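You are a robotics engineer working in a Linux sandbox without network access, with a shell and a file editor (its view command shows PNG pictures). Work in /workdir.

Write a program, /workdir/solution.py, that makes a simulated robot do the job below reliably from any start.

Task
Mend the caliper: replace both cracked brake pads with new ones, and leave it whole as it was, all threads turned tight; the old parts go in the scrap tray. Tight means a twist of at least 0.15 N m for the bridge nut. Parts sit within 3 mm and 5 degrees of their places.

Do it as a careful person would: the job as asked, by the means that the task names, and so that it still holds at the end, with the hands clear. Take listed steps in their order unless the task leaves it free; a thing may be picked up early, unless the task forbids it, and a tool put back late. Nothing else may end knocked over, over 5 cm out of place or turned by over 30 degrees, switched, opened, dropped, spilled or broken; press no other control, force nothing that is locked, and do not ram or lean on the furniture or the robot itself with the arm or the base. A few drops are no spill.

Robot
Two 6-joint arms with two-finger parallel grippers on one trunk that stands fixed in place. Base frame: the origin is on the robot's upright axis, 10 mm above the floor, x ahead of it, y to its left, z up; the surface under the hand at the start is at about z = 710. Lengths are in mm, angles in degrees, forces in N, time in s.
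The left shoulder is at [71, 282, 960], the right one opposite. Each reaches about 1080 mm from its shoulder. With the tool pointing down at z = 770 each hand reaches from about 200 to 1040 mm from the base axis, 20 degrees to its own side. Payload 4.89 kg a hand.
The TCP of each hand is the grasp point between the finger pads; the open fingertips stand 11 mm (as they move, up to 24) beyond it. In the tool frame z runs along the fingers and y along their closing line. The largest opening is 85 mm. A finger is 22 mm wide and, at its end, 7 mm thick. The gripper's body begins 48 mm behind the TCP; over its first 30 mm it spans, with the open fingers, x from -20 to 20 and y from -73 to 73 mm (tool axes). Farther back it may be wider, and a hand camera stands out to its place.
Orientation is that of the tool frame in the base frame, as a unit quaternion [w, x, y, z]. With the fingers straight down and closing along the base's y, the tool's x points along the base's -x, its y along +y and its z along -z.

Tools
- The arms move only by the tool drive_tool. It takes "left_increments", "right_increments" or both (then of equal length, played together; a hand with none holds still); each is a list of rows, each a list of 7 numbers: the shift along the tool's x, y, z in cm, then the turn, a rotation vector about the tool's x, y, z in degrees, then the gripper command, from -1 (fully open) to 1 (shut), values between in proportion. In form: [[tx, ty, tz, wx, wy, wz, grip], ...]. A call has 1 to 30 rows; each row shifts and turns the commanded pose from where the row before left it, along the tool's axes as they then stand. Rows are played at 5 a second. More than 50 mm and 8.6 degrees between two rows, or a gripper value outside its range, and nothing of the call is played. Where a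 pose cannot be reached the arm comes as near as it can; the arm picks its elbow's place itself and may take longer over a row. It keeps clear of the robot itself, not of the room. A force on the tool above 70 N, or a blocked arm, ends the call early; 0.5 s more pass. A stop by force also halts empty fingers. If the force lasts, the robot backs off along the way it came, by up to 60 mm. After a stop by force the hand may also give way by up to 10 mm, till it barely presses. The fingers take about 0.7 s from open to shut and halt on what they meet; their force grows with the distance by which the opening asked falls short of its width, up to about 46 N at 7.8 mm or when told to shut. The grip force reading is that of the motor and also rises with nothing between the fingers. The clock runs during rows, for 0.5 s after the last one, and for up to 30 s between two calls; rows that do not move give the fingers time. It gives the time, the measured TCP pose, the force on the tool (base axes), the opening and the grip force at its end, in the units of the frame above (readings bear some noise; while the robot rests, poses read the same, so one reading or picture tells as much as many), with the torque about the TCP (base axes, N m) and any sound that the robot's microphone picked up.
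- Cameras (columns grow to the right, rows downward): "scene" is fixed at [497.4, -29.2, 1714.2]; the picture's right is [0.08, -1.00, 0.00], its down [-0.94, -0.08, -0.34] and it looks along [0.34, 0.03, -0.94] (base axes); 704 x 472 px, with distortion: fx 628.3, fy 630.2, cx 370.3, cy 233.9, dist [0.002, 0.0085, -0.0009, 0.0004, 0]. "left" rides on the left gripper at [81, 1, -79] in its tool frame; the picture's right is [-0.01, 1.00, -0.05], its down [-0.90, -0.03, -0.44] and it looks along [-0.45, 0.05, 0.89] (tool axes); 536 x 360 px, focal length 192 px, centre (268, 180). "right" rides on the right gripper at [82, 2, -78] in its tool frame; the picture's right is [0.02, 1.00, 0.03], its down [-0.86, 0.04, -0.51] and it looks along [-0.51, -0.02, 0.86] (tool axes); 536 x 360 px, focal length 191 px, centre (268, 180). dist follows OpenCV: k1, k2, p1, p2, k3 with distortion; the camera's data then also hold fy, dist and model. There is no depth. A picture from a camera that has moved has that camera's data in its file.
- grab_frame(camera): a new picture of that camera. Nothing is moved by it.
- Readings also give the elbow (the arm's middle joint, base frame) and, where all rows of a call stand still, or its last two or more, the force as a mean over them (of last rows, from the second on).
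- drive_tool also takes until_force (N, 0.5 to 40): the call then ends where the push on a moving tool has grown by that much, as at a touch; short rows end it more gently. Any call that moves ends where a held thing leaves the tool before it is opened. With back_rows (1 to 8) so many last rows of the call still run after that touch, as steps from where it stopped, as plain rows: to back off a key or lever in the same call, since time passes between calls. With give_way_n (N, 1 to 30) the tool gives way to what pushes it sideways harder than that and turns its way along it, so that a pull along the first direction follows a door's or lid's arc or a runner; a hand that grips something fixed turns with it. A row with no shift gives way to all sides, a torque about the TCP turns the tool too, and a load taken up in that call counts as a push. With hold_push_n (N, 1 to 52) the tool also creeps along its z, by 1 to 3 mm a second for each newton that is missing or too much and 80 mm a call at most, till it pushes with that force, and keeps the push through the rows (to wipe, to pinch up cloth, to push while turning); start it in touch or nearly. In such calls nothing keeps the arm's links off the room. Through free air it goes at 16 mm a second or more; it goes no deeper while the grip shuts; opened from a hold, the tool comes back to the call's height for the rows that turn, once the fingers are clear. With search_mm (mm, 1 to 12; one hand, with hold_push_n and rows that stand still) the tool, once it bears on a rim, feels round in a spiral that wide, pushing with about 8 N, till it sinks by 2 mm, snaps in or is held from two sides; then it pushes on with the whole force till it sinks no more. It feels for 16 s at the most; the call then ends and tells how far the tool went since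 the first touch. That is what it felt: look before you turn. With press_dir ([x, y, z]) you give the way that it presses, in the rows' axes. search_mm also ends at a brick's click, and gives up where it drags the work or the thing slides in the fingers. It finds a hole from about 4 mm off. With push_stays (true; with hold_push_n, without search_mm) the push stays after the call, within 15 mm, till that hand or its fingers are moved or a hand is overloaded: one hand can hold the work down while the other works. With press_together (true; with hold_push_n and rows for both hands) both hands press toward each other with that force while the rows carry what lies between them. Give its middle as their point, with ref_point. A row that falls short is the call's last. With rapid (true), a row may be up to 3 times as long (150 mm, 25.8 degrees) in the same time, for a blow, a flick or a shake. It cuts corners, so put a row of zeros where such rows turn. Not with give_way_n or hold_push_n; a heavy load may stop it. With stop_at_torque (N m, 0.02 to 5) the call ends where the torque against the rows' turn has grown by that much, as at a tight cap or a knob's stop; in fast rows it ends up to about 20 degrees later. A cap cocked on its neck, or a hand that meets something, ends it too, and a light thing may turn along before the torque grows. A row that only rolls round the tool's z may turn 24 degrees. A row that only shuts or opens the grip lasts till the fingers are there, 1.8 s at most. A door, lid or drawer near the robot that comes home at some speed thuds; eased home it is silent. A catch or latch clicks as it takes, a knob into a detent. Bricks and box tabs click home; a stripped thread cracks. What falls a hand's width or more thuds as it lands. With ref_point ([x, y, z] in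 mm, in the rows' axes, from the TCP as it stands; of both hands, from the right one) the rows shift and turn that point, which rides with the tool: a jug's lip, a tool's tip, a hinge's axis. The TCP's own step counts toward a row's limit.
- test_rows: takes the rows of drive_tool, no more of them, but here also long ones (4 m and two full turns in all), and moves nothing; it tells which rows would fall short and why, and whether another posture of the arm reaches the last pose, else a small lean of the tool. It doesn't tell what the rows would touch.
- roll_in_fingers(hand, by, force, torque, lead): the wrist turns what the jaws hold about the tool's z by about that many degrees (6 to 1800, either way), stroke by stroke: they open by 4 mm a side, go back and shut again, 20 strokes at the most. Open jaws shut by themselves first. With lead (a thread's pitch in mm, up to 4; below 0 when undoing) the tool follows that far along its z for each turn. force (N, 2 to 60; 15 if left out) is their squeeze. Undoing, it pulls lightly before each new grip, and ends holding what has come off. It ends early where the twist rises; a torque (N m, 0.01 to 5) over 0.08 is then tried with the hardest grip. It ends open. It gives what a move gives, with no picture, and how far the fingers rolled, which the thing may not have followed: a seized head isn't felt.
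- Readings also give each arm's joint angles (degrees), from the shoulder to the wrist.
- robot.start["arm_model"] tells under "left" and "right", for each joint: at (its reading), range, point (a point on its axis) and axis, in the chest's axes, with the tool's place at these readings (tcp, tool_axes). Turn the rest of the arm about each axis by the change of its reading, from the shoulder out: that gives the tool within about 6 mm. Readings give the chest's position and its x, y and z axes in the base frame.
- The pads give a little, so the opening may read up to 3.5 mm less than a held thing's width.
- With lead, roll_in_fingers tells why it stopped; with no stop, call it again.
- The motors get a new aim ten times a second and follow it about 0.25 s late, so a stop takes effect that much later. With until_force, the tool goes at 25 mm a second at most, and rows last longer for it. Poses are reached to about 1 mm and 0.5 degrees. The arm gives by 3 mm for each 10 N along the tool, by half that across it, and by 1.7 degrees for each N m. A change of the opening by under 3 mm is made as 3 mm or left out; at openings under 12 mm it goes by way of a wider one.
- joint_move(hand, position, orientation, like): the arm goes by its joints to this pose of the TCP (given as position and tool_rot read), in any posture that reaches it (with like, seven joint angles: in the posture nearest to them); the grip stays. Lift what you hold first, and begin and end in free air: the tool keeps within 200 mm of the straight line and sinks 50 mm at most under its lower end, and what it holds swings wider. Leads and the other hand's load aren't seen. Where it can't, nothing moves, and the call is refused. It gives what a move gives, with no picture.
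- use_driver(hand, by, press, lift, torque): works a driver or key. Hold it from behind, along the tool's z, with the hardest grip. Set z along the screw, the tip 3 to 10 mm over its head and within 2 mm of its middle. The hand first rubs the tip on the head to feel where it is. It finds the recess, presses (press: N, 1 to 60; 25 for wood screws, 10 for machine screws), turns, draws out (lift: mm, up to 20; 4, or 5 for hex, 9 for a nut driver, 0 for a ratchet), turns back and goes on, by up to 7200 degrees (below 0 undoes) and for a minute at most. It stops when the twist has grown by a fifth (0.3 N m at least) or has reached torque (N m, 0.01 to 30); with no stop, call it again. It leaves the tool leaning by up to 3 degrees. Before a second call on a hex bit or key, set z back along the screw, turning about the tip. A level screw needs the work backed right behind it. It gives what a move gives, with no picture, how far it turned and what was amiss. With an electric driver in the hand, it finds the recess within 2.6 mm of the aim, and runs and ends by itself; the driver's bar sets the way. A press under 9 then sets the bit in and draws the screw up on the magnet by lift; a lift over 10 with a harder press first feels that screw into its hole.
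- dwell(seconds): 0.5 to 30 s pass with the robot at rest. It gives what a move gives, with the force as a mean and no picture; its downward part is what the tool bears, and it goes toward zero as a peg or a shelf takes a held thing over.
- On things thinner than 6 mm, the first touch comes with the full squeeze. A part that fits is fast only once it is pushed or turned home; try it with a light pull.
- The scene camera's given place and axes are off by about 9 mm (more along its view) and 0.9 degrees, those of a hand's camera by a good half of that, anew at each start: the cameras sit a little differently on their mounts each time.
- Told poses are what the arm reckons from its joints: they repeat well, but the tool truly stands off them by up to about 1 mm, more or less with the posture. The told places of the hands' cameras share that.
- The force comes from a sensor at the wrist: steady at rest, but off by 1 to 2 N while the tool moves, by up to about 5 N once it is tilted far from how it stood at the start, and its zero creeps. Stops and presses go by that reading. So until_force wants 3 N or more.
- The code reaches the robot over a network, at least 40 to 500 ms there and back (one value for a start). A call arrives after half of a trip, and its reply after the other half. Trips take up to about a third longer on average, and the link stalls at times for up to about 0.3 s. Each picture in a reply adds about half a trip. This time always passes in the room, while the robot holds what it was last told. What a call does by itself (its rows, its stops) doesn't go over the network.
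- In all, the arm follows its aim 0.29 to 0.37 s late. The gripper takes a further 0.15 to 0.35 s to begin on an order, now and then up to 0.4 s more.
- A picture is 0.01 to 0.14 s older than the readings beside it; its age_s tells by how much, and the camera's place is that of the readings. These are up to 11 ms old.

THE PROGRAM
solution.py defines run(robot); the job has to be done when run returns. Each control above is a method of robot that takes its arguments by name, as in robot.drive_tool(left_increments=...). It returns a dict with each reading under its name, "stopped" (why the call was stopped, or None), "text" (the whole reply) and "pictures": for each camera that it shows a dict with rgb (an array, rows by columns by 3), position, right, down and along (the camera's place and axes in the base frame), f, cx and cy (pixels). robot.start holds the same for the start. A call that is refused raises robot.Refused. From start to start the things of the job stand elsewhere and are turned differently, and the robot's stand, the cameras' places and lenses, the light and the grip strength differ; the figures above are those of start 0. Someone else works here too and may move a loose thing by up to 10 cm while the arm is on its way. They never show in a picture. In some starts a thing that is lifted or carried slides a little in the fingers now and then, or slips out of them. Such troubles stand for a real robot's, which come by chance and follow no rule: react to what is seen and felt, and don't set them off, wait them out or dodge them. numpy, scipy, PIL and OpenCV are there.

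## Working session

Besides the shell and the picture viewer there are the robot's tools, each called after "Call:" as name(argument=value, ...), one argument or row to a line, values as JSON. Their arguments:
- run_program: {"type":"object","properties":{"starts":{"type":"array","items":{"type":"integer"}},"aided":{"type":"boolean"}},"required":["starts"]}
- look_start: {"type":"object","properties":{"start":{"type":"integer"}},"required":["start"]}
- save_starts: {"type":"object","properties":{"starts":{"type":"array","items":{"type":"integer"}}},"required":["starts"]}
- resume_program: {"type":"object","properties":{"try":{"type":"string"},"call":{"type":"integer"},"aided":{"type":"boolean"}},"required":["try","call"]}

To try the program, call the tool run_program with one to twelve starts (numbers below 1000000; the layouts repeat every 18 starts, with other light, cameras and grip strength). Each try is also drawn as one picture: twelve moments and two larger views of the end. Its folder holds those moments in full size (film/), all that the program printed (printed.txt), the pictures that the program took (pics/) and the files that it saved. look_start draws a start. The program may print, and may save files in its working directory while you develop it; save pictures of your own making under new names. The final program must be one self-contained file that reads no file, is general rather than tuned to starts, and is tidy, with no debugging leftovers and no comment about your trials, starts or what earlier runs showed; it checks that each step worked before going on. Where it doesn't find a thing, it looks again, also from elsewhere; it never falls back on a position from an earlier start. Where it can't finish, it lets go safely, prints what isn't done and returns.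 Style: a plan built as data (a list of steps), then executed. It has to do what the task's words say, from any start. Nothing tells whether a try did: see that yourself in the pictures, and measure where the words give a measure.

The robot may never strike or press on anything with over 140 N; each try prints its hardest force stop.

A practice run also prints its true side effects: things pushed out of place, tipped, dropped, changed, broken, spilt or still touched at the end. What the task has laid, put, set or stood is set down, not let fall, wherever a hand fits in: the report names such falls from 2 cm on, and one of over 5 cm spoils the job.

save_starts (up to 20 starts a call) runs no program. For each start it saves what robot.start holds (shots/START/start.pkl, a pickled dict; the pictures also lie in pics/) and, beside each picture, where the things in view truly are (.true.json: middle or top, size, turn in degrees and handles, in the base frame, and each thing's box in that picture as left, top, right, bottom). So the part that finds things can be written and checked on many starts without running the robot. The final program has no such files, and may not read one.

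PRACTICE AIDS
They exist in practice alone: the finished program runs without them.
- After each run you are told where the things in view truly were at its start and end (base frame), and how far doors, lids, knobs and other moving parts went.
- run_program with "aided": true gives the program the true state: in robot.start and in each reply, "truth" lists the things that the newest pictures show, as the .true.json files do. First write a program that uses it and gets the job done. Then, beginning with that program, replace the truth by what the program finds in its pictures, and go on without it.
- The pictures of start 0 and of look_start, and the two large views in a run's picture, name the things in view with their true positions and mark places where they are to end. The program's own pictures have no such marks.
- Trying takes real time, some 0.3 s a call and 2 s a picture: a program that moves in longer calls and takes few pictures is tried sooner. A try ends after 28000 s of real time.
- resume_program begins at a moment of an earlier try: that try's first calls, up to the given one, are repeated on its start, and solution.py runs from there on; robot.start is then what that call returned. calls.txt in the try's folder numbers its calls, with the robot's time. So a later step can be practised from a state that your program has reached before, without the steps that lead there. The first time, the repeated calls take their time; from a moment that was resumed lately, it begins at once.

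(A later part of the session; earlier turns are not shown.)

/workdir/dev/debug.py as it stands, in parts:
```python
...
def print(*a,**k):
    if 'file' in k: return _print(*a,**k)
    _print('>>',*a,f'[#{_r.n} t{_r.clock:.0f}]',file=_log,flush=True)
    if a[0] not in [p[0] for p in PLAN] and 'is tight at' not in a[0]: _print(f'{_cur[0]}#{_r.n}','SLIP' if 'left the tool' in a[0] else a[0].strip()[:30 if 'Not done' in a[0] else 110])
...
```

Call:
run_program(
  starts=[301,302,303,304,305,306,307,308,309,310,311,312],
)

```text
start 301: the program ran to its end; ended at 957 s after 430 calls; force stops 0; side effects: none; picture: runs/052_start301/film.png
truly, at the start (base frame, mm): new brake pad middle [643.0, 454.0, 755.0], turned 119.0 degrees; new brake pad middle [588.0, 552.0, 755.0], turned 119.0 degrees; pad spring middle [714.0, 147.0, 788.0], turned -81.0 degrees; caliper bridge middle [714.0, 147.0, 798.0], turned -81.0 degrees; bridge nut middle [703.0, 214.0, 801.0], turned -81.0 degrees; bridge nut middle [725.0, 79.0, 801.0], turned -81.0 degrees; cracked brake pad middle [734.0, 150.0, 767.0], turned -81.0 degrees; cracked brake pad middle [694.0, 143.0, 767.0], turned 99.0 degrees; scrap tray top [710.0, -171.0, 716.0], turned -79.0 degrees; pad rack middle [615.0, 502.0, 724.0], turned -61.0 degrees; brake caliper middle [714.0, 147.0, 761.0], turned -81.0 degrees; leaflet middle [909.0, 306.0, 842.0], turned -81.0 degrees; scrap tray middle [710.0, -171.0, 731.0], turned -79.0 degrees
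truly, at the end (base frame, mm): new brake pad middle [694.0, 143.0, 767.0], turned 99.0 degrees; new brake pad middle [734.0, 149.0, 767.0], turned -81.0 degrees; pad spring middle [715.0, 147.0, 788.0], turned -81.0 degrees; caliper bridge middle [715.0, 147.0, 798.0], turned -81.0 degrees; bridge nut middle [704.0, 214.0, 801.0], turned 53.0 degrees; bridge nut middle [726.0, 79.0, 801.0], turned 180.0 degrees; cracked brake pad middle [722.0, -226.0, 725.0], turned -169.0 degrees; cracked brake pad middle [705.0, -137.0, 725.0], turned -168.0 degrees; scrap tray top [710.0, -169.0, 716.0], turned -79.0 degrees; pad rack middle [615.0, 502.0, 724.0], turned -61.0 degrees
find the caliper, the new pads and the tray
take off the left nut
take off the right nut
take off the bridge
  the left arm was stopped: stopped in row 19 (left hand): the held thing left the tool; the commanded pose is now the measured one
take off the spring
scrap the near cracked pad
scrap the far cracked pad
fit the far new pad
fit the near new pad
fit the spring
fit the bridge
put on the left nut
tighten the left nut
  the left nut is tight at 0.45 N m
put on the right nut
tighten the right nut
  the right nut is tight at 0.31 N m
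take the hands clear
The caliper is mended.

start 302: the program ran to its end; ended at 1149 s after 496 calls; force stops 0; side effects: none; picture: runs/052_start302/film.png
truly, at the start (base frame, mm): new brake pad middle [767.0, 377.0, 760.0], turned 102.0 degrees; new brake pad middle [745.0, 482.0, 760.0], turned 102.0 degrees; pad spring middle [695.0, 160.0, 792.0], turned -96.0 degrees; caliper bridge middle [695.0, 160.0, 801.0], turned -96.0 degrees; bridge nut middle [702.0, 225.0, 804.0], turned -96.0 degrees; bridge nut middle [688.0, 95.0, 804.0], turned -96.0 degrees; cracked brake pad middle [714.0, 158.0, 771.0], turned -96.0 degrees; cracked brake pad middle [676.0, 162.0, 771.0], turned 84.0 degrees; scrap tray top [669.0, -170.0, 723.0], turned -88.0 degrees; scrap tray middle [669.0, -170.0, 736.0], turned -88.0 degrees; pad rack middle [755.0, 431.0, 730.0], turned -78.0 degrees; brake caliper middle [695.0, 160.0, 766.0], turned -96.0 degrees; socket wrench middle [896.0, -81.0, 780.0], turned -31.0 degrees
truly, at the end (base frame, mm): new brake pad middle [676.0, 162.0, 771.0], turned 84.0 degrees; new brake pad middle [715.0, 157.0, 771.0], turned -96.0 degrees; pad spring middle [695.0, 160.0, 792.0], turned -96.0 degrees; caliper bridge middle [695.0, 161.0, 801.0], turned -96.0 degrees; bridge nut middle [703.0, 224.0, 804.0], turned -116.0 degrees; bridge nut middle [688.0, 95.0, 804.0], turned -110.0 degrees; cracked brake pad middle [673.0, -229.0, 731.0], turned -178.0 degrees; cracked brake pad middle [669.0, -135.0, 731.0], turned -178.0 degrees; scrap tray top [669.0, -171.0, 723.0], turned -88.0 degrees; pad rack middle [755.0, 431.0, 730.0], turned -78.0 degrees
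find the caliper, the new pads and the tray
take off the left nut
take off the right nut
take off the bridge
take off the spring
scrap the near cracked pad
scrap the far cracked pad
fit the far new pad
fit the near new pad
fit the spring
fit the bridge
put on the left nut
tighten the left nut
  the left nut is tight at 0.40 N m
put on the right nut
tighten the right nut
  the right nut is tight at 0.31 N m
take the hands clear
The caliper is mended.

start 303: the program ran to its end; ended at 962 s after 437 calls; force stops 0; side effects: none; picture: runs/052_start303/film.png
truly, at the start (base frame, mm): new brake pad middle [678.0, 467.0, 759.0], turned -88.0 degrees; new brake pad middle [675.0, 572.0, 759.0], turned -88.0 degrees; pad spring middle [848.0, 187.0, 790.0], turned -77.0 degrees; caliper bridge middle [848.0, 187.0, 799.0], turned -77.0 degrees; bridge nut middle [834.0, 249.0, 802.0], turned -77.0 degrees; bridge nut middle [862.0, 125.0, 802.0], turned -77.0 degrees; cracked brake pad middle [866.0, 191.0, 770.0], turned -77.0 degrees; cracked brake pad middle [829.0, 183.0, 770.0], turned 103.0 degrees; scrap tray top [816.0, -104.0, 723.0], turned -69.0 degrees; scrap tray middle [816.0, -104.0, 738.0], turned -69.0 degrees; pad rack middle [676.0, 520.0, 730.0], turned -88.0 degrees; socket wrench middle [959.0, -32.0, 779.0], turned -116.0 degrees; brake caliper middle [848.0, 187.0, 765.0], turned -77.0 degrees; wrench stand middle [959.0, -32.0, 731.0], turned -116.0 degrees
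truly, at the end (base frame, mm): new brake pad middle [865.0, 191.0, 770.0], turned -77.0 degrees; new brake pad middle [830.0, 182.0, 770.0], turned 103.0 degrees; pad spring middle [847.0, 186.0, 790.0], turned -77.0 degrees; caliper bridge middle [848.0, 186.0, 799.0], turned -77.0 degrees; bridge nut middle [834.0, 249.0, 802.0], turned -137.0 degrees; bridge nut middle [862.0, 125.0, 802.0], turned -78.0 degrees; cracked brake pad middle [835.0, -151.0, 731.0], turned -159.0 degrees; cracked brake pad middle [805.0, -72.0, 731.0], turned -159.0 degrees; scrap tray top [815.0, -100.0, 723.0], turned -69.0 degrees; pad rack middle [676.0, 520.0, 730.0], turned -88.0 degrees
find the caliper, the new pads and the tray
take off the left nut
take off the right nut
take off the bridge
take off the spring
scrap the near cracked pad
scrap the far cracked pad
fit the far new pad
fit the near new pad
fit the spring
fit the bridge
put on the left nut
tighten the left nut
  the left nut is tight at 0.34 N m
put on the right nut
tighten the right nut
  the right nut is tight at 0.50 N m
take the hands clear
The caliper is mended.

start 304: the program ran to its end; ended at 946 s after 444 calls; force stops 0; side effects: none; picture: runs/052_start304/film.png
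truly, at the start (base frame, mm): new brake pad middle [548.0, 319.0, 754.0], turned -121.0 degrees; new brake pad middle [603.0, 409.0, 754.0], turned -121.0 degrees; pad spring middle [732.0, 132.0, 785.0], turned -79.0 degrees; caliper bridge middle [732.0, 132.0, 794.0], turned -79.0 degrees; bridge nut middle [719.0, 195.0, 797.0], turned -79.0 degrees; bridge nut middle [744.0, 69.0, 797.0], turned -79.0 degrees; cracked brake pad middle [750.0, 135.0, 765.0], turned -79.0 degrees; cracked brake pad middle [713.0, 128.0, 765.0], turned 101.0 degrees; scrap tray top [742.0, -229.0, 717.0], turned -79.0 degrees; pad rack middle [575.0, 364.0, 724.0], turned -121.0 degrees; socket wrench middle [741.0, -42.0, 774.0], turned -76.0 degrees; scrap tray middle [742.0, -229.0, 731.0], turned -79.0 degrees; wrench stand middle [741.0, -42.0, 725.0], turned -76.0 degrees; brake caliper middle [732.0, 132.0, 759.0], turned -79.0 degrees
truly, at the end (base frame, mm): new brake pad middle [753.0, 134.0, 765.0], turned -82.0 degrees; new brake pad middle [717.0, 128.0, 765.0], turned 98.0 degrees; pad spring middle [736.0, 130.0, 785.0], turned -81.0 degrees; caliper bridge middle [735.0, 130.0, 794.0], turned -81.0 degrees; bridge nut middle [725.0, 194.0, 797.0], turned 177.0 degrees; bridge nut middle [744.0, 68.0, 797.0], turned 174.0 degrees; cracked brake pad middle [735.0, -179.0, 725.0], turned 11.0 degrees; cracked brake pad middle [754.0, -287.0, 725.0], turned -171.0 degrees; scrap tray top [742.0, -229.0, 717.0], turned -80.0 degrees; pad rack middle [575.0, 364.0, 725.0], turned -121.0 degrees
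find the caliper, the new pads and the tray
take off the left nut
take off the right nut
take off the bridge
take off the spring
scrap the near cracked pad
scrap the far cracked pad
fit the far new pad
fit the near new pad
fit the spring
fit the bridge
put on the left nut
tighten the left nut
  the left nut is tight at 0.35 N m
put on the right nut
tighten the right nut
  the right nut is tight at 0.40 N m
take the hands clear
The caliper is mended.

start 305: the program ran to its end; ended at 1186 s after 476 calls; force stops 0; side effects: none; picture: runs/052_start305/film.png
truly, at the start (base frame, mm): new brake pad middle [665.0, 389.0, 765.0], turned -116.0 degrees; new brake pad middle [712.0, 487.0, 765.0], turned -116.0 degrees; pad spring middle [775.0, 102.0, 797.0], turned -79.0 degrees; caliper bridge middle [775.0, 102.0, 806.0], turned -79.0 degrees; bridge nut middle [763.0, 167.0, 810.0], turned -79.0 degrees; bridge nut middle [788.0, 37.0, 810.0], turned -79.0 degrees; cracked brake pad middle [795.0, 106.0, 777.0], turned -79.0 degrees; cracked brake pad middle [756.0, 98.0, 777.0], turned 101.0 degrees; scrap tray top [776.0, -240.0, 727.0], turned -98.0 degrees; pad rack middle [689.0, 438.0, 735.0], turned -116.0 degrees; scrap tray middle [776.0, -240.0, 741.0], turned -98.0 degrees; brake caliper middle [775.0, 102.0, 771.0], turned -79.0 degrees
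truly, at the end (base frame, mm): new brake pad middle [794.0, 106.0, 777.0], turned -78.0 degrees; new brake pad middle [757.0, 98.0, 777.0], turned 101.0 degrees; pad spring middle [775.0, 102.0, 797.0], turned -79.0 degrees; caliper bridge middle [774.0, 102.0, 806.0], turned -79.0 degrees; bridge nut middle [763.0, 167.0, 810.0], turned -55.0 degrees; bridge nut middle [788.0, 37.0, 810.0], turned -110.0 degrees; cracked brake pad middle [771.0, -274.0, 736.0], turned 173.0 degrees; cracked brake pad middle [781.0, -200.0, 736.0], turned 172.0 degrees; scrap tray top [777.0, -235.0, 727.0], turned -98.0 degrees; pad rack middle [689.0, 438.0, 735.0], turned -116.0 degrees
find the caliper, the new pads and the tray
take off the left nut
take off the right nut
take off the bridge
take off the spring
scrap the near cracked pad
scrap the far cracked pad
fit the far new pad
fit the near new pad
fit the spring
fit the bridge
put on the left nut
tighten the left nut
  the left nut is tight at 0.36 N m
put on the right nut
tighten the right nut
  the right nut is tight at 0.33 N m
take the hands clear
The caliper is mended.

start 306: the program ran to its end; ended at 1026 s after 452 calls; force stops 0; side effects: none; picture: runs/052_start306/film.png
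truly, at the start (base frame, mm): new brake pad middle [869.0, 220.0, 750.0], turned -74.0 degrees; new brake pad middle [840.0, 320.0, 750.0], turned -74.0 degrees; pad spring middle [823.0, 26.0, 781.0], turned -85.0 degrees; caliper bridge middle [823.0, 26.0, 790.0], turned -85.0 degrees; bridge nut middle [818.0, 89.0, 793.0], turned -85.0 degrees; bridge nut middle [829.0, -37.0, 793.0], turned -85.0 degrees; cracked brake pad middle [842.0, 28.0, 761.0], turned -85.0 degrees; cracked brake pad middle [805.0, 25.0, 761.0], turned 95.0 degrees; scrap tray top [749.0, -273.0, 714.0], turned -109.0 degrees; scrap tray middle [749.0, -273.0, 727.0], turned -109.0 degrees; socket wrench middle [913.0, -163.0, 770.0], turned -39.0 degrees; wrench stand middle [913.0, -163.0, 722.0], turned -39.0 degrees; brake caliper middle [823.0, 26.0, 756.0], turned -85.0 degrees
truly, at the end (base frame, mm): new brake pad middle [805.0, 26.0, 761.0], turned 95.0 degrees; new brake pad middle [842.0, 28.0, 761.0], turned -85.0 degrees; pad spring middle [823.0, 27.0, 781.0], turned -85.0 degrees; caliper bridge middle [824.0, 27.0, 790.0], turned -85.0 degrees; bridge nut middle [818.0, 89.0, 793.0], turned 158.0 degrees; bridge nut middle [829.0, -37.0, 793.0], turned 97.0 degrees; cracked brake pad middle [767.0, -224.0, 722.0], turned -18.0 degrees; cracked brake pad middle [740.0, -303.0, 722.0], turned -19.0 degrees; scrap tray top [749.0, -273.0, 714.0], turned -109.0 degrees
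find the caliper, the new pads and the tray
take off the left nut
take off the right nut
take off the bridge
take off the spring
scrap the near cracked pad
scrap the far cracked pad
fit the far new pad
fit the near new pad
fit the spring
fit the bridge
put on the left nut
tighten the left nut
  the left nut is tight at 0.33 N m
put on the right nut
tighten the right nut
  the right nut is tight at 0.31 N m
take the hands clear
The caliper is mended.

start 307: the program ran to its end; ended at 1015 s after 466 calls; force stops 0; side effects: none; picture: runs/052_start307/film.png
truly, at the start (base frame, mm): new brake pad middle [751.0, 340.0, 768.0], turned 69.0 degrees; new brake pad middle [789.0, 439.0, 768.0], turned 69.0 degrees; pad spring middle [818.0, 73.0, 800.0], turned -88.0 degrees; caliper bridge middle [818.0, 73.0, 809.0], turned -88.0 degrees; bridge nut middle [815.0, 137.0, 812.0], turned -88.0 degrees; bridge nut middle [820.0, 8.0, 812.0], turned -88.0 degrees; cracked brake pad middle [837.0, 73.0, 780.0], turned -88.0 degrees; cracked brake pad middle [798.0, 72.0, 780.0], turned 92.0 degrees; scrap tray top [783.0, -253.0, 731.0], turned -97.0 degrees; pad rack middle [770.0, 391.0, 739.0], turned -111.0 degrees; scrap tray middle [783.0, -253.0, 744.0], turned -97.0 degrees
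truly, at the end (base frame, mm): new brake pad middle [836.0, 73.0, 780.0], turned -88.0 degrees; new brake pad middle [799.0, 72.0, 780.0], turned 92.0 degrees; pad spring middle [818.0, 72.0, 800.0], turned -88.0 degrees; caliper bridge middle [817.0, 72.0, 809.0], turned -88.0 degrees; bridge nut middle [815.0, 137.0, 812.0], turned -106.0 degrees; bridge nut middle [820.0, 8.0, 812.0], turned -110.0 degrees; cracked brake pad middle [775.0, -306.0, 739.0], turned 173.0 degrees; cracked brake pad middle [787.0, -214.0, 739.0], turned 173.0 degrees; scrap tray top [783.0, -253.0, 731.0], turned -97.0 degrees; pad rack middle [770.0, 391.0, 739.0], turned -111.0 degrees
find the caliper, the new pads and the tray
take off the left nut
take off the right nut
take off the bridge
take off the spring
scrap the near cracked pad
scrap the far cracked pad
fit the far new pad
fit the near new pad
fit the spring
fit the bridge
put on the left nut
tighten the left nut
  the left nut is tight at 0.50 N m
put on the right nut
tighten the right nut
  the right nut is tight at 0.42 N m
take the hands clear
The caliper is mended.

start 308: the program ran to its end; ended at 1165 s after 458 calls; force stops 0; side effects: none; picture: runs/052_start308/film.png
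truly, at the start (base frame, mm): new brake pad middle [806.0, 131.0, 752.0], turned 91.0 degrees; new brake pad middle [804.0, 239.0, 752.0], turned 91.0 degrees; pad spring middle [804.0, -60.0, 783.0], turned -90.0 degrees; caliper bridge middle [804.0, -60.0, 793.0], turned -90.0 degrees; bridge nut middle [804.0, 6.0, 796.0], turned -90.0 degrees; bridge nut middle [804.0, -126.0, 796.0], turned -90.0 degrees; cracked brake pad middle [824.0, -60.0, 763.0], turned -90.0 degrees; cracked brake pad middle [785.0, -60.0, 763.0], turned 90.0 degrees; scrap tray top [742.0, -376.0, 714.0], turned -98.0 degrees; pad rack middle [805.0, 185.0, 722.0], turned -89.0 degrees; scrap tray middle [742.0, -376.0, 728.0], turned -98.0 degrees; socket wrench middle [878.0, -290.0, 772.0], turned -103.0 degrees; brake caliper middle [804.0, -60.0, 757.0], turned -90.0 degrees; wrench stand middle [878.0, -290.0, 722.0], turned -103.0 degrees
truly, at the end (base frame, mm): new brake pad middle [785.0, -60.0, 763.0], turned 90.0 degrees; new brake pad middle [824.0, -61.0, 763.0], turned -90.0 degrees; pad spring middle [804.0, -61.0, 783.0], turned -90.0 degrees; caliper bridge middle [805.0, -60.0, 793.0], turned -90.0 degrees; bridge nut middle [805.0, 5.0, 796.0], turned -10.0 degrees; bridge nut middle [805.0, -126.0, 796.0], turned -5.0 degrees; cracked brake pad middle [735.0, -434.0, 723.0], turned 169.0 degrees; cracked brake pad middle [751.0, -316.0, 723.0], turned -8.0 degrees; scrap tray top [742.0, -376.0, 714.0], turned -98.0 degrees; scrap tray middle [742.0, -376.0, 728.0], turned -98.0 degrees
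find the caliper, the new pads and the tray
take off the left nut
take off the right nut
take off the bridge
take off the spring
scrap the near cracked pad
scrap the far cracked pad
fit the far new pad
fit the near new pad
fit the spring
fit the bridge
put on the left nut
tighten the left nut
  the left nut is tight at 0.43 N m
put on the right nut
tighten the right nut
  the right nut is tight at 0.31 N m
take the hands clear
The caliper is mended.

start 309: the program ran to its end; ended at 1004 s after 480 calls; force stops 0; side effects: none; picture: runs/052_start309/film.png
truly, at the start (base frame, mm): new brake pad middle [633.0, 389.0, 754.0], turned -52.0 degrees; new brake pad middle [567.0, 472.0, 754.0], turned -52.0 degrees; pad spring middle [688.0, 133.0, 785.0], turned -91.0 degrees; caliper bridge middle [688.0, 133.0, 794.0], turned -91.0 degrees; bridge nut middle [689.0, 197.0, 797.0], turned -91.0 degrees; bridge nut middle [687.0, 68.0, 797.0], turned -91.0 degrees; cracked brake pad middle [707.0, 132.0, 765.0], turned -91.0 degrees; cracked brake pad middle [669.0, 133.0, 765.0], turned 89.0 degrees; scrap tray top [690.0, -175.0, 717.0], turned -70.0 degrees; pad rack middle [600.0, 430.0, 725.0], turned -52.0 degrees; scrap tray middle [690.0, -175.0, 731.0], turned -70.0 degrees; socket wrench middle [855.0, -133.0, 774.0], turned -45.0 degrees; brake caliper middle [688.0, 133.0, 760.0], turned -91.0 degrees; wrench stand middle [855.0, -133.0, 725.0], turned -45.0 degrees
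truly, at the end (base frame, mm): new brake pad middle [670.0, 133.0, 765.0], turned 90.0 degrees; new brake pad middle [708.0, 132.0, 765.0], turned -91.0 degrees; pad spring middle [690.0, 133.0, 785.0], turned -91.0 degrees; caliper bridge middle [689.0, 132.0, 794.0], turned -91.0 degrees; bridge nut middle [690.0, 197.0, 797.0], turned -108.0 degrees; bridge nut middle [688.0, 68.0, 797.0], turned 20.0 degrees; cracked brake pad middle [708.0, -221.0, 725.0], turned -160.0 degrees; cracked brake pad middle [679.0, -139.0, 725.0], turned -160.0 degrees; scrap tray top [689.0, -171.0, 717.0], turned -70.0 degrees; pad rack middle [600.0, 430.0, 725.0], turned -52.0 degrees
find the caliper, the new pads and the tray
take off the left nut
take off the right nut
take off the bridge
take off the spring
scrap the near cracked pad
scrap the far cracked pad
fit the far new pad
fit the near new pad
fit the spring
fit the bridge
put on the left nut
tighten the left nut
  the left nut is tight at 0.38 N m
put on the right nut
tighten the right nut
  the right nut is tight at 0.34 N m
take the hands clear
The caliper is mended.

start 310: the program ran to its end; ended at 1150 s after 461 calls; force stops 0; side effects: none; picture: runs/052_start310/film.png
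truly, at the start (base frame, mm): new brake pad middle [772.0, 291.0, 761.0], turned -114.0 degrees; new brake pad middle [815.0, 386.0, 761.0], turned -114.0 degrees; pad spring middle [767.0, 74.0, 791.0], turned -76.0 degrees; caliper bridge middle [767.0, 74.0, 800.0], turned -76.0 degrees; bridge nut middle [751.0, 136.0, 804.0], turned -76.0 degrees; bridge nut middle [782.0, 12.0, 804.0], turned -76.0 degrees; cracked brake pad middle [785.0, 79.0, 772.0], turned -76.0 degrees; cracked brake pad middle [748.0, 70.0, 772.0], turned 104.0 degrees; scrap tray top [720.0, -258.0, 724.0], turned -88.0 degrees; pad rack middle [793.0, 338.0, 732.0], turned -114.0 degrees; scrap tray middle [720.0, -258.0, 738.0], turned -88.0 degrees; brake caliper middle [767.0, 74.0, 766.0], turned -76.0 degrees; socket wrench middle [899.0, 65.0, 780.0], turned -113.0 degrees; wrench stand middle [899.0, 65.0, 732.0], turned -113.0 degrees
truly, at the end (base frame, mm): new brake pad middle [785.0, 79.0, 772.0], turned -76.0 degrees; new brake pad middle [748.0, 69.0, 772.0], turned 104.0 degrees; pad spring middle [767.0, 74.0, 791.0], turned -76.0 degrees; caliper bridge middle [767.0, 74.0, 800.0], turned -76.0 degrees; bridge nut middle [751.0, 136.0, 804.0], turned 58.0 degrees; bridge nut middle [782.0, 12.0, 804.0], turned 3.0 degrees; cracked brake pad middle [724.0, -308.0, 732.0], turned -177.0 degrees; cracked brake pad middle [718.0, -202.0, 732.0], turned 2.0 degrees; scrap tray top [720.0, -258.0, 724.0], turned -88.0 degrees
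find the caliper, the new pads and the tray
take off the left nut
take off the right nut
take off the bridge
take off the spring
scrap the near cracked pad
scrap the far cracked pad
fit the far new pad
fit the near new pad
fit the spring
fit the bridge
put on the left nut
tighten the left nut
  the left nut is tight at 0.36 N m
put on the right nut
tighten the right nut
  the right nut is tight at 0.31 N m
take the hands clear
The caliper is mended.

start 311: the program ran to its end; ended at 1053 s after 453 calls; force stops 0; side effects: none; picture: runs/052_start311/film.png
truly, at the start (base frame, mm): new brake pad middle [762.0, 94.0, 757.0], turned -122.0 degrees; new brake pad middle [820.0, 186.0, 757.0], turned -122.0 degrees; pad spring middle [814.0, -173.0, 788.0], turned -97.0 degrees; caliper bridge middle [814.0, -173.0, 798.0], turned -97.0 degrees; bridge nut middle [822.0, -108.0, 801.0], turned -97.0 degrees; bridge nut middle [807.0, -238.0, 801.0], turned -97.0 degrees; cracked brake pad middle [834.0, -175.0, 768.0], turned -97.0 degrees; cracked brake pad middle [795.0, -170.0, 768.0], turned 83.0 degrees; scrap tray top [700.0, -485.0, 719.0], turned -86.0 degrees; scrap tray middle [700.0, -485.0, 732.0], turned -86.0 degrees; brake caliper middle [814.0, -173.0, 762.0], turned -97.0 degrees; pad rack middle [791.0, 140.0, 727.0], turned -122.0 degrees
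truly, at the end (base frame, mm): new brake pad middle [833.0, -175.0, 768.0], turned -97.0 degrees; new brake pad middle [794.0, -171.0, 768.0], turned 83.0 degrees; pad spring middle [814.0, -173.0, 788.0], turned -97.0 degrees; caliper bridge middle [815.0, -173.0, 798.0], turned -97.0 degrees; bridge nut middle [822.0, -108.0, 801.0], turned -51.0 degrees; bridge nut middle [806.0, -238.0, 801.0], turned -44.0 degrees; cracked brake pad middle [706.0, -535.0, 727.0], turned -176.0 degrees; cracked brake pad middle [701.0, -458.0, 727.0], turned 6.0 degrees; scrap tray top [700.0, -486.0, 719.0], turned -86.0 degrees; scrap tray middle [700.0, -486.0, 732.0], turned -86.0 degrees
find the caliper, the new pads and the tray
take off the left nut
take off the right nut
take off the bridge
take off the spring
scrap the near cracked pad
  the near old pad slipped from the fingers
scrap the far cracked pad
fit the far new pad
fit the near new pad
fit the spring
fit the bridge
put on the left nut
tighten the left nut
  the left nut is tight at 0.46 N m
put on the right nut
tighten the right nut
  the right nut is tight at 0.32 N m
take the hands clear
The caliper is mended.

start 312: the program ran to its end; ended at 989 s after 439 calls; force stops 0; side effects: none; picture: runs/052_start312/film.png
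truly, at the start (base frame, mm): new brake pad middle [551.0, 383.0, 763.0], turned -110.0 degrees; new brake pad middle [587.0, 484.0, 763.0], turned -110.0 degrees; pad spring middle [671.0, 197.0, 795.0], turned -71.0 degrees; caliper bridge middle [671.0, 197.0, 804.0], turned -71.0 degrees; bridge nut middle [650.0, 259.0, 807.0], turned -71.0 degrees; bridge nut middle [691.0, 135.0, 807.0], turned -71.0 degrees; cracked brake pad middle [689.0, 203.0, 775.0], turned -71.0 degrees; cracked brake pad middle [652.0, 191.0, 775.0], turned 109.0 degrees; scrap tray top [666.0, -142.0, 726.0], turned -80.0 degrees; scrap tray middle [666.0, -142.0, 740.0], turned -80.0 degrees; socket wrench middle [811.0, -64.0, 783.0], turned -111.0 degrees; pad rack middle [569.0, 433.0, 733.0], turned -110.0 degrees; brake caliper middle [671.0, 197.0, 769.0], turned -71.0 degrees; wrench stand middle [811.0, -64.0, 734.0], turned -111.0 degrees
truly, at the end (base frame, mm): new brake pad middle [689.0, 204.0, 775.0], turned -72.0 degrees; new brake pad middle [654.0, 191.0, 775.0], turned 109.0 degrees; pad spring middle [670.0, 196.0, 795.0], turned -71.0 degrees; caliper bridge middle [670.0, 197.0, 804.0], turned -71.0 degrees; bridge nut middle [650.0, 259.0, 807.0], turned 49.0 degrees; bridge nut middle [692.0, 135.0, 807.0], turned -4.0 degrees; cracked brake pad middle [677.0, -191.0, 734.0], turned -171.0 degrees; cracked brake pad middle [663.0, -110.0, 734.0], turned -170.0 degrees; scrap tray top [665.0, -140.0, 726.0], turned -80.0 degrees; pad rack middle [569.0, 433.0, 733.0], turned -110.0 degrees
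find the caliper, the new pads and the tray
take off the left nut
take off the right nut
take off the bridge
take off the spring
scrap the near cracked pad
scrap the far cracked pad
fit the far new pad
fit the near new pad
fit the spring
fit the bridge
put on the left nut
tighten the left nut
  the left nut is tight at 0.39 N m
put on the right nut
tighten the right nut
  the right nut is tight at 0.30 N m
take the hands clear
The caliper is mended.
```

View /workdir/runs/052_start304/film.png

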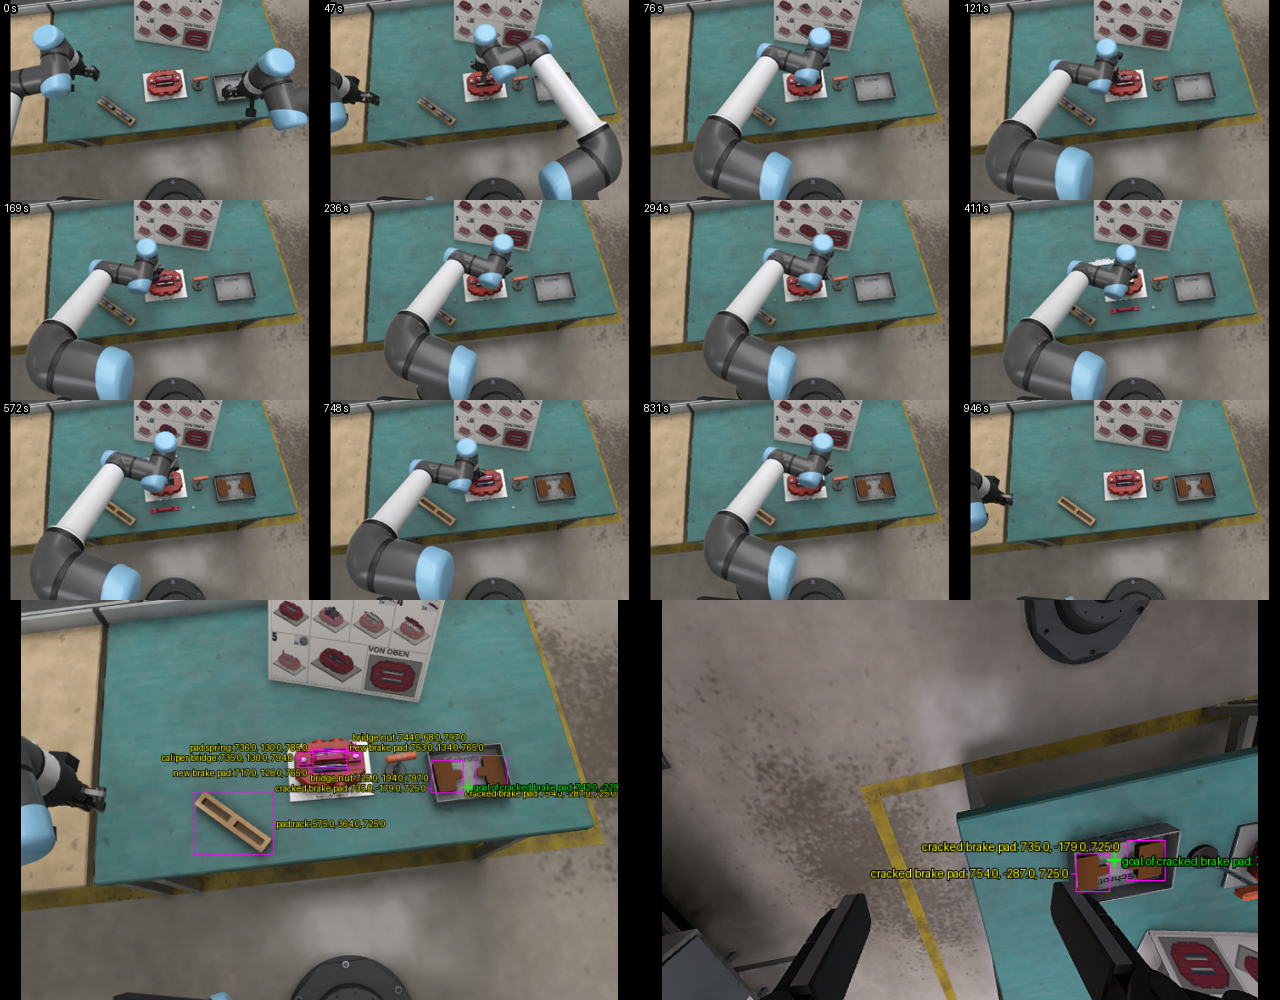

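View /workdir/runs/052_start311/film.png

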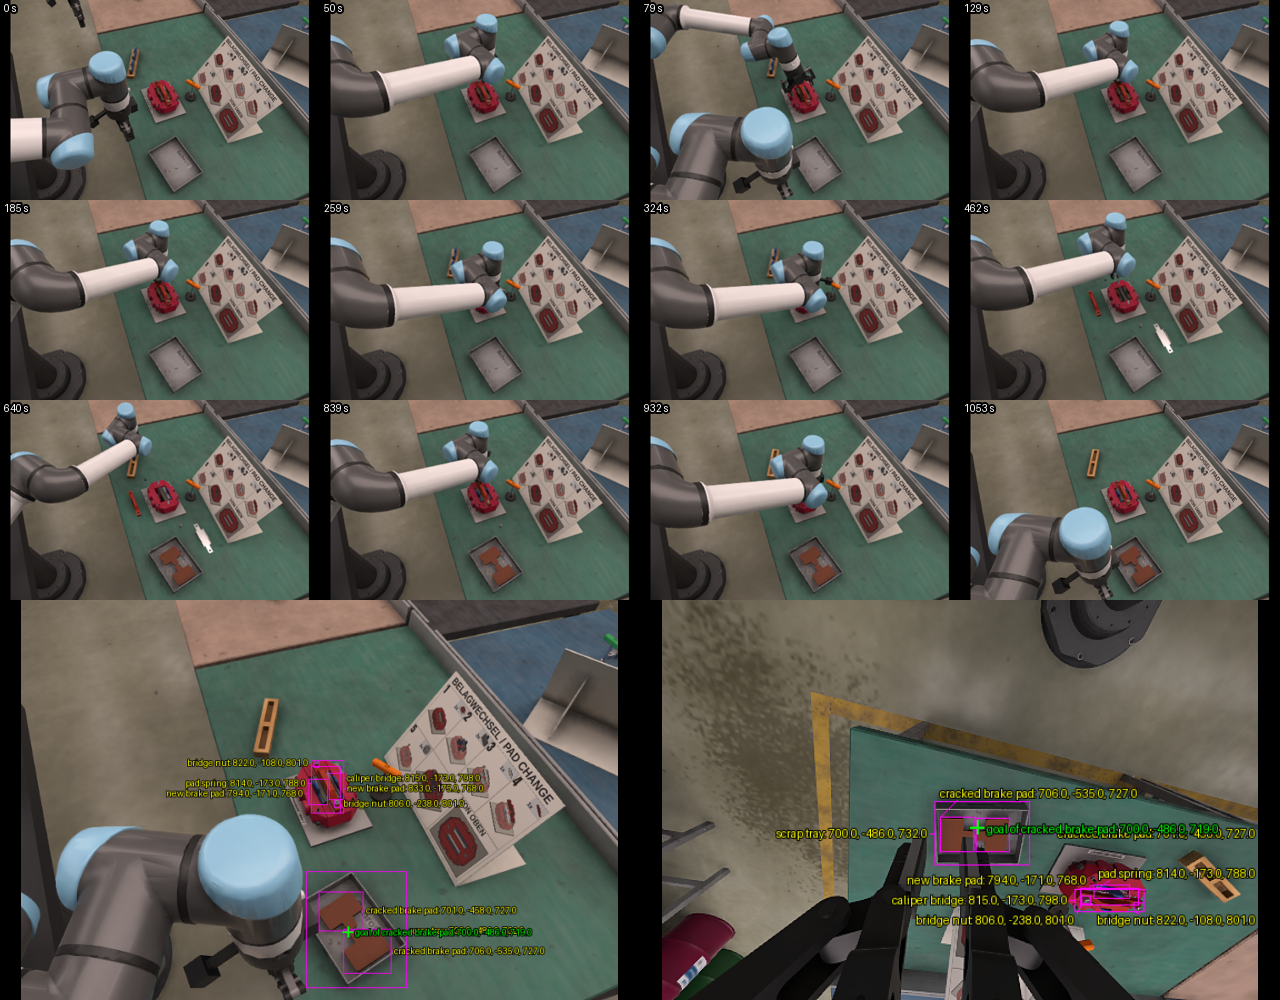

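```bash
cd /workdir && cmp solution.py dev/final_051.py && cat src/*.py | cmp - solution.py && echo "final build in place"; grep -c "_RESUME\|pickle\|truth" solution.py
```

```text
final build in place
0
```

```bash
cd /workdir && ls runs/052_start304/film | tr '\n' ' '; python - <<'EOF'
import cv2,glob,numpy as np
F=sorted(glob.glob('/workdir/runs/052_start304/film/*.png')+glob.glob('/workdir/runs/052_start304/film/*.jpg'))
a,b=cv2.imread(F[0]),cv2.imread(F[11]); H,W=a.shape[:2]; print('\n',F[0],F[11],a.shape,b.shape)
cx,cy=int(W*(165-11)/298),int(H*85/200); r=int(W*26/298),int(H*21/200)
A,B=[cv2.cvtColor(i[cy-r[1]:cy+r[1],cx-r[0]:cx+r[0]],cv2.COLOR_BGR2GRAY).astype(np.float32) for i in (a,b)]
mask=np.full(A.shape,255,np.uint8); h,w=A.shape; mask[int(h*.25):int(h*.7),int(w*.2):int(w*.8)]=0
cc,M=cv2.findTransformECC(A,B,np.eye(2,3,dtype=np.float32),cv2.MOTION_EUCLIDEAN,(3,200,1e-7),mask,3)
print('base plate and housing turned by',round(float(np.degrees(np.arctan2(M[1,0],M[0,0]))),2),'deg in the picture; match',round(cc,3))
print('line through the nuts turned by',round(np.degrees(np.arctan2(744-719,195-69)-np.arctan2(744-725,194-68)),2))
EOF
```

```text
00_0s.png 01_47s.png 02_76s.png 03_121s.png 04_169s.png 05_236s.png 06_294s.png 07_411s.png 08_572s.png 09_748s.png 10_831s.png 11_946s.png 
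 /workdir/runs/052_start304/film/00_0s.png /workdir/runs/052_start304/film/11_946s.png (400, 640, 3) (400, 640, 3)
base plate and housing turned by 2.13 deg in the picture; match 0.989
line through the nuts turned by 2.65
```

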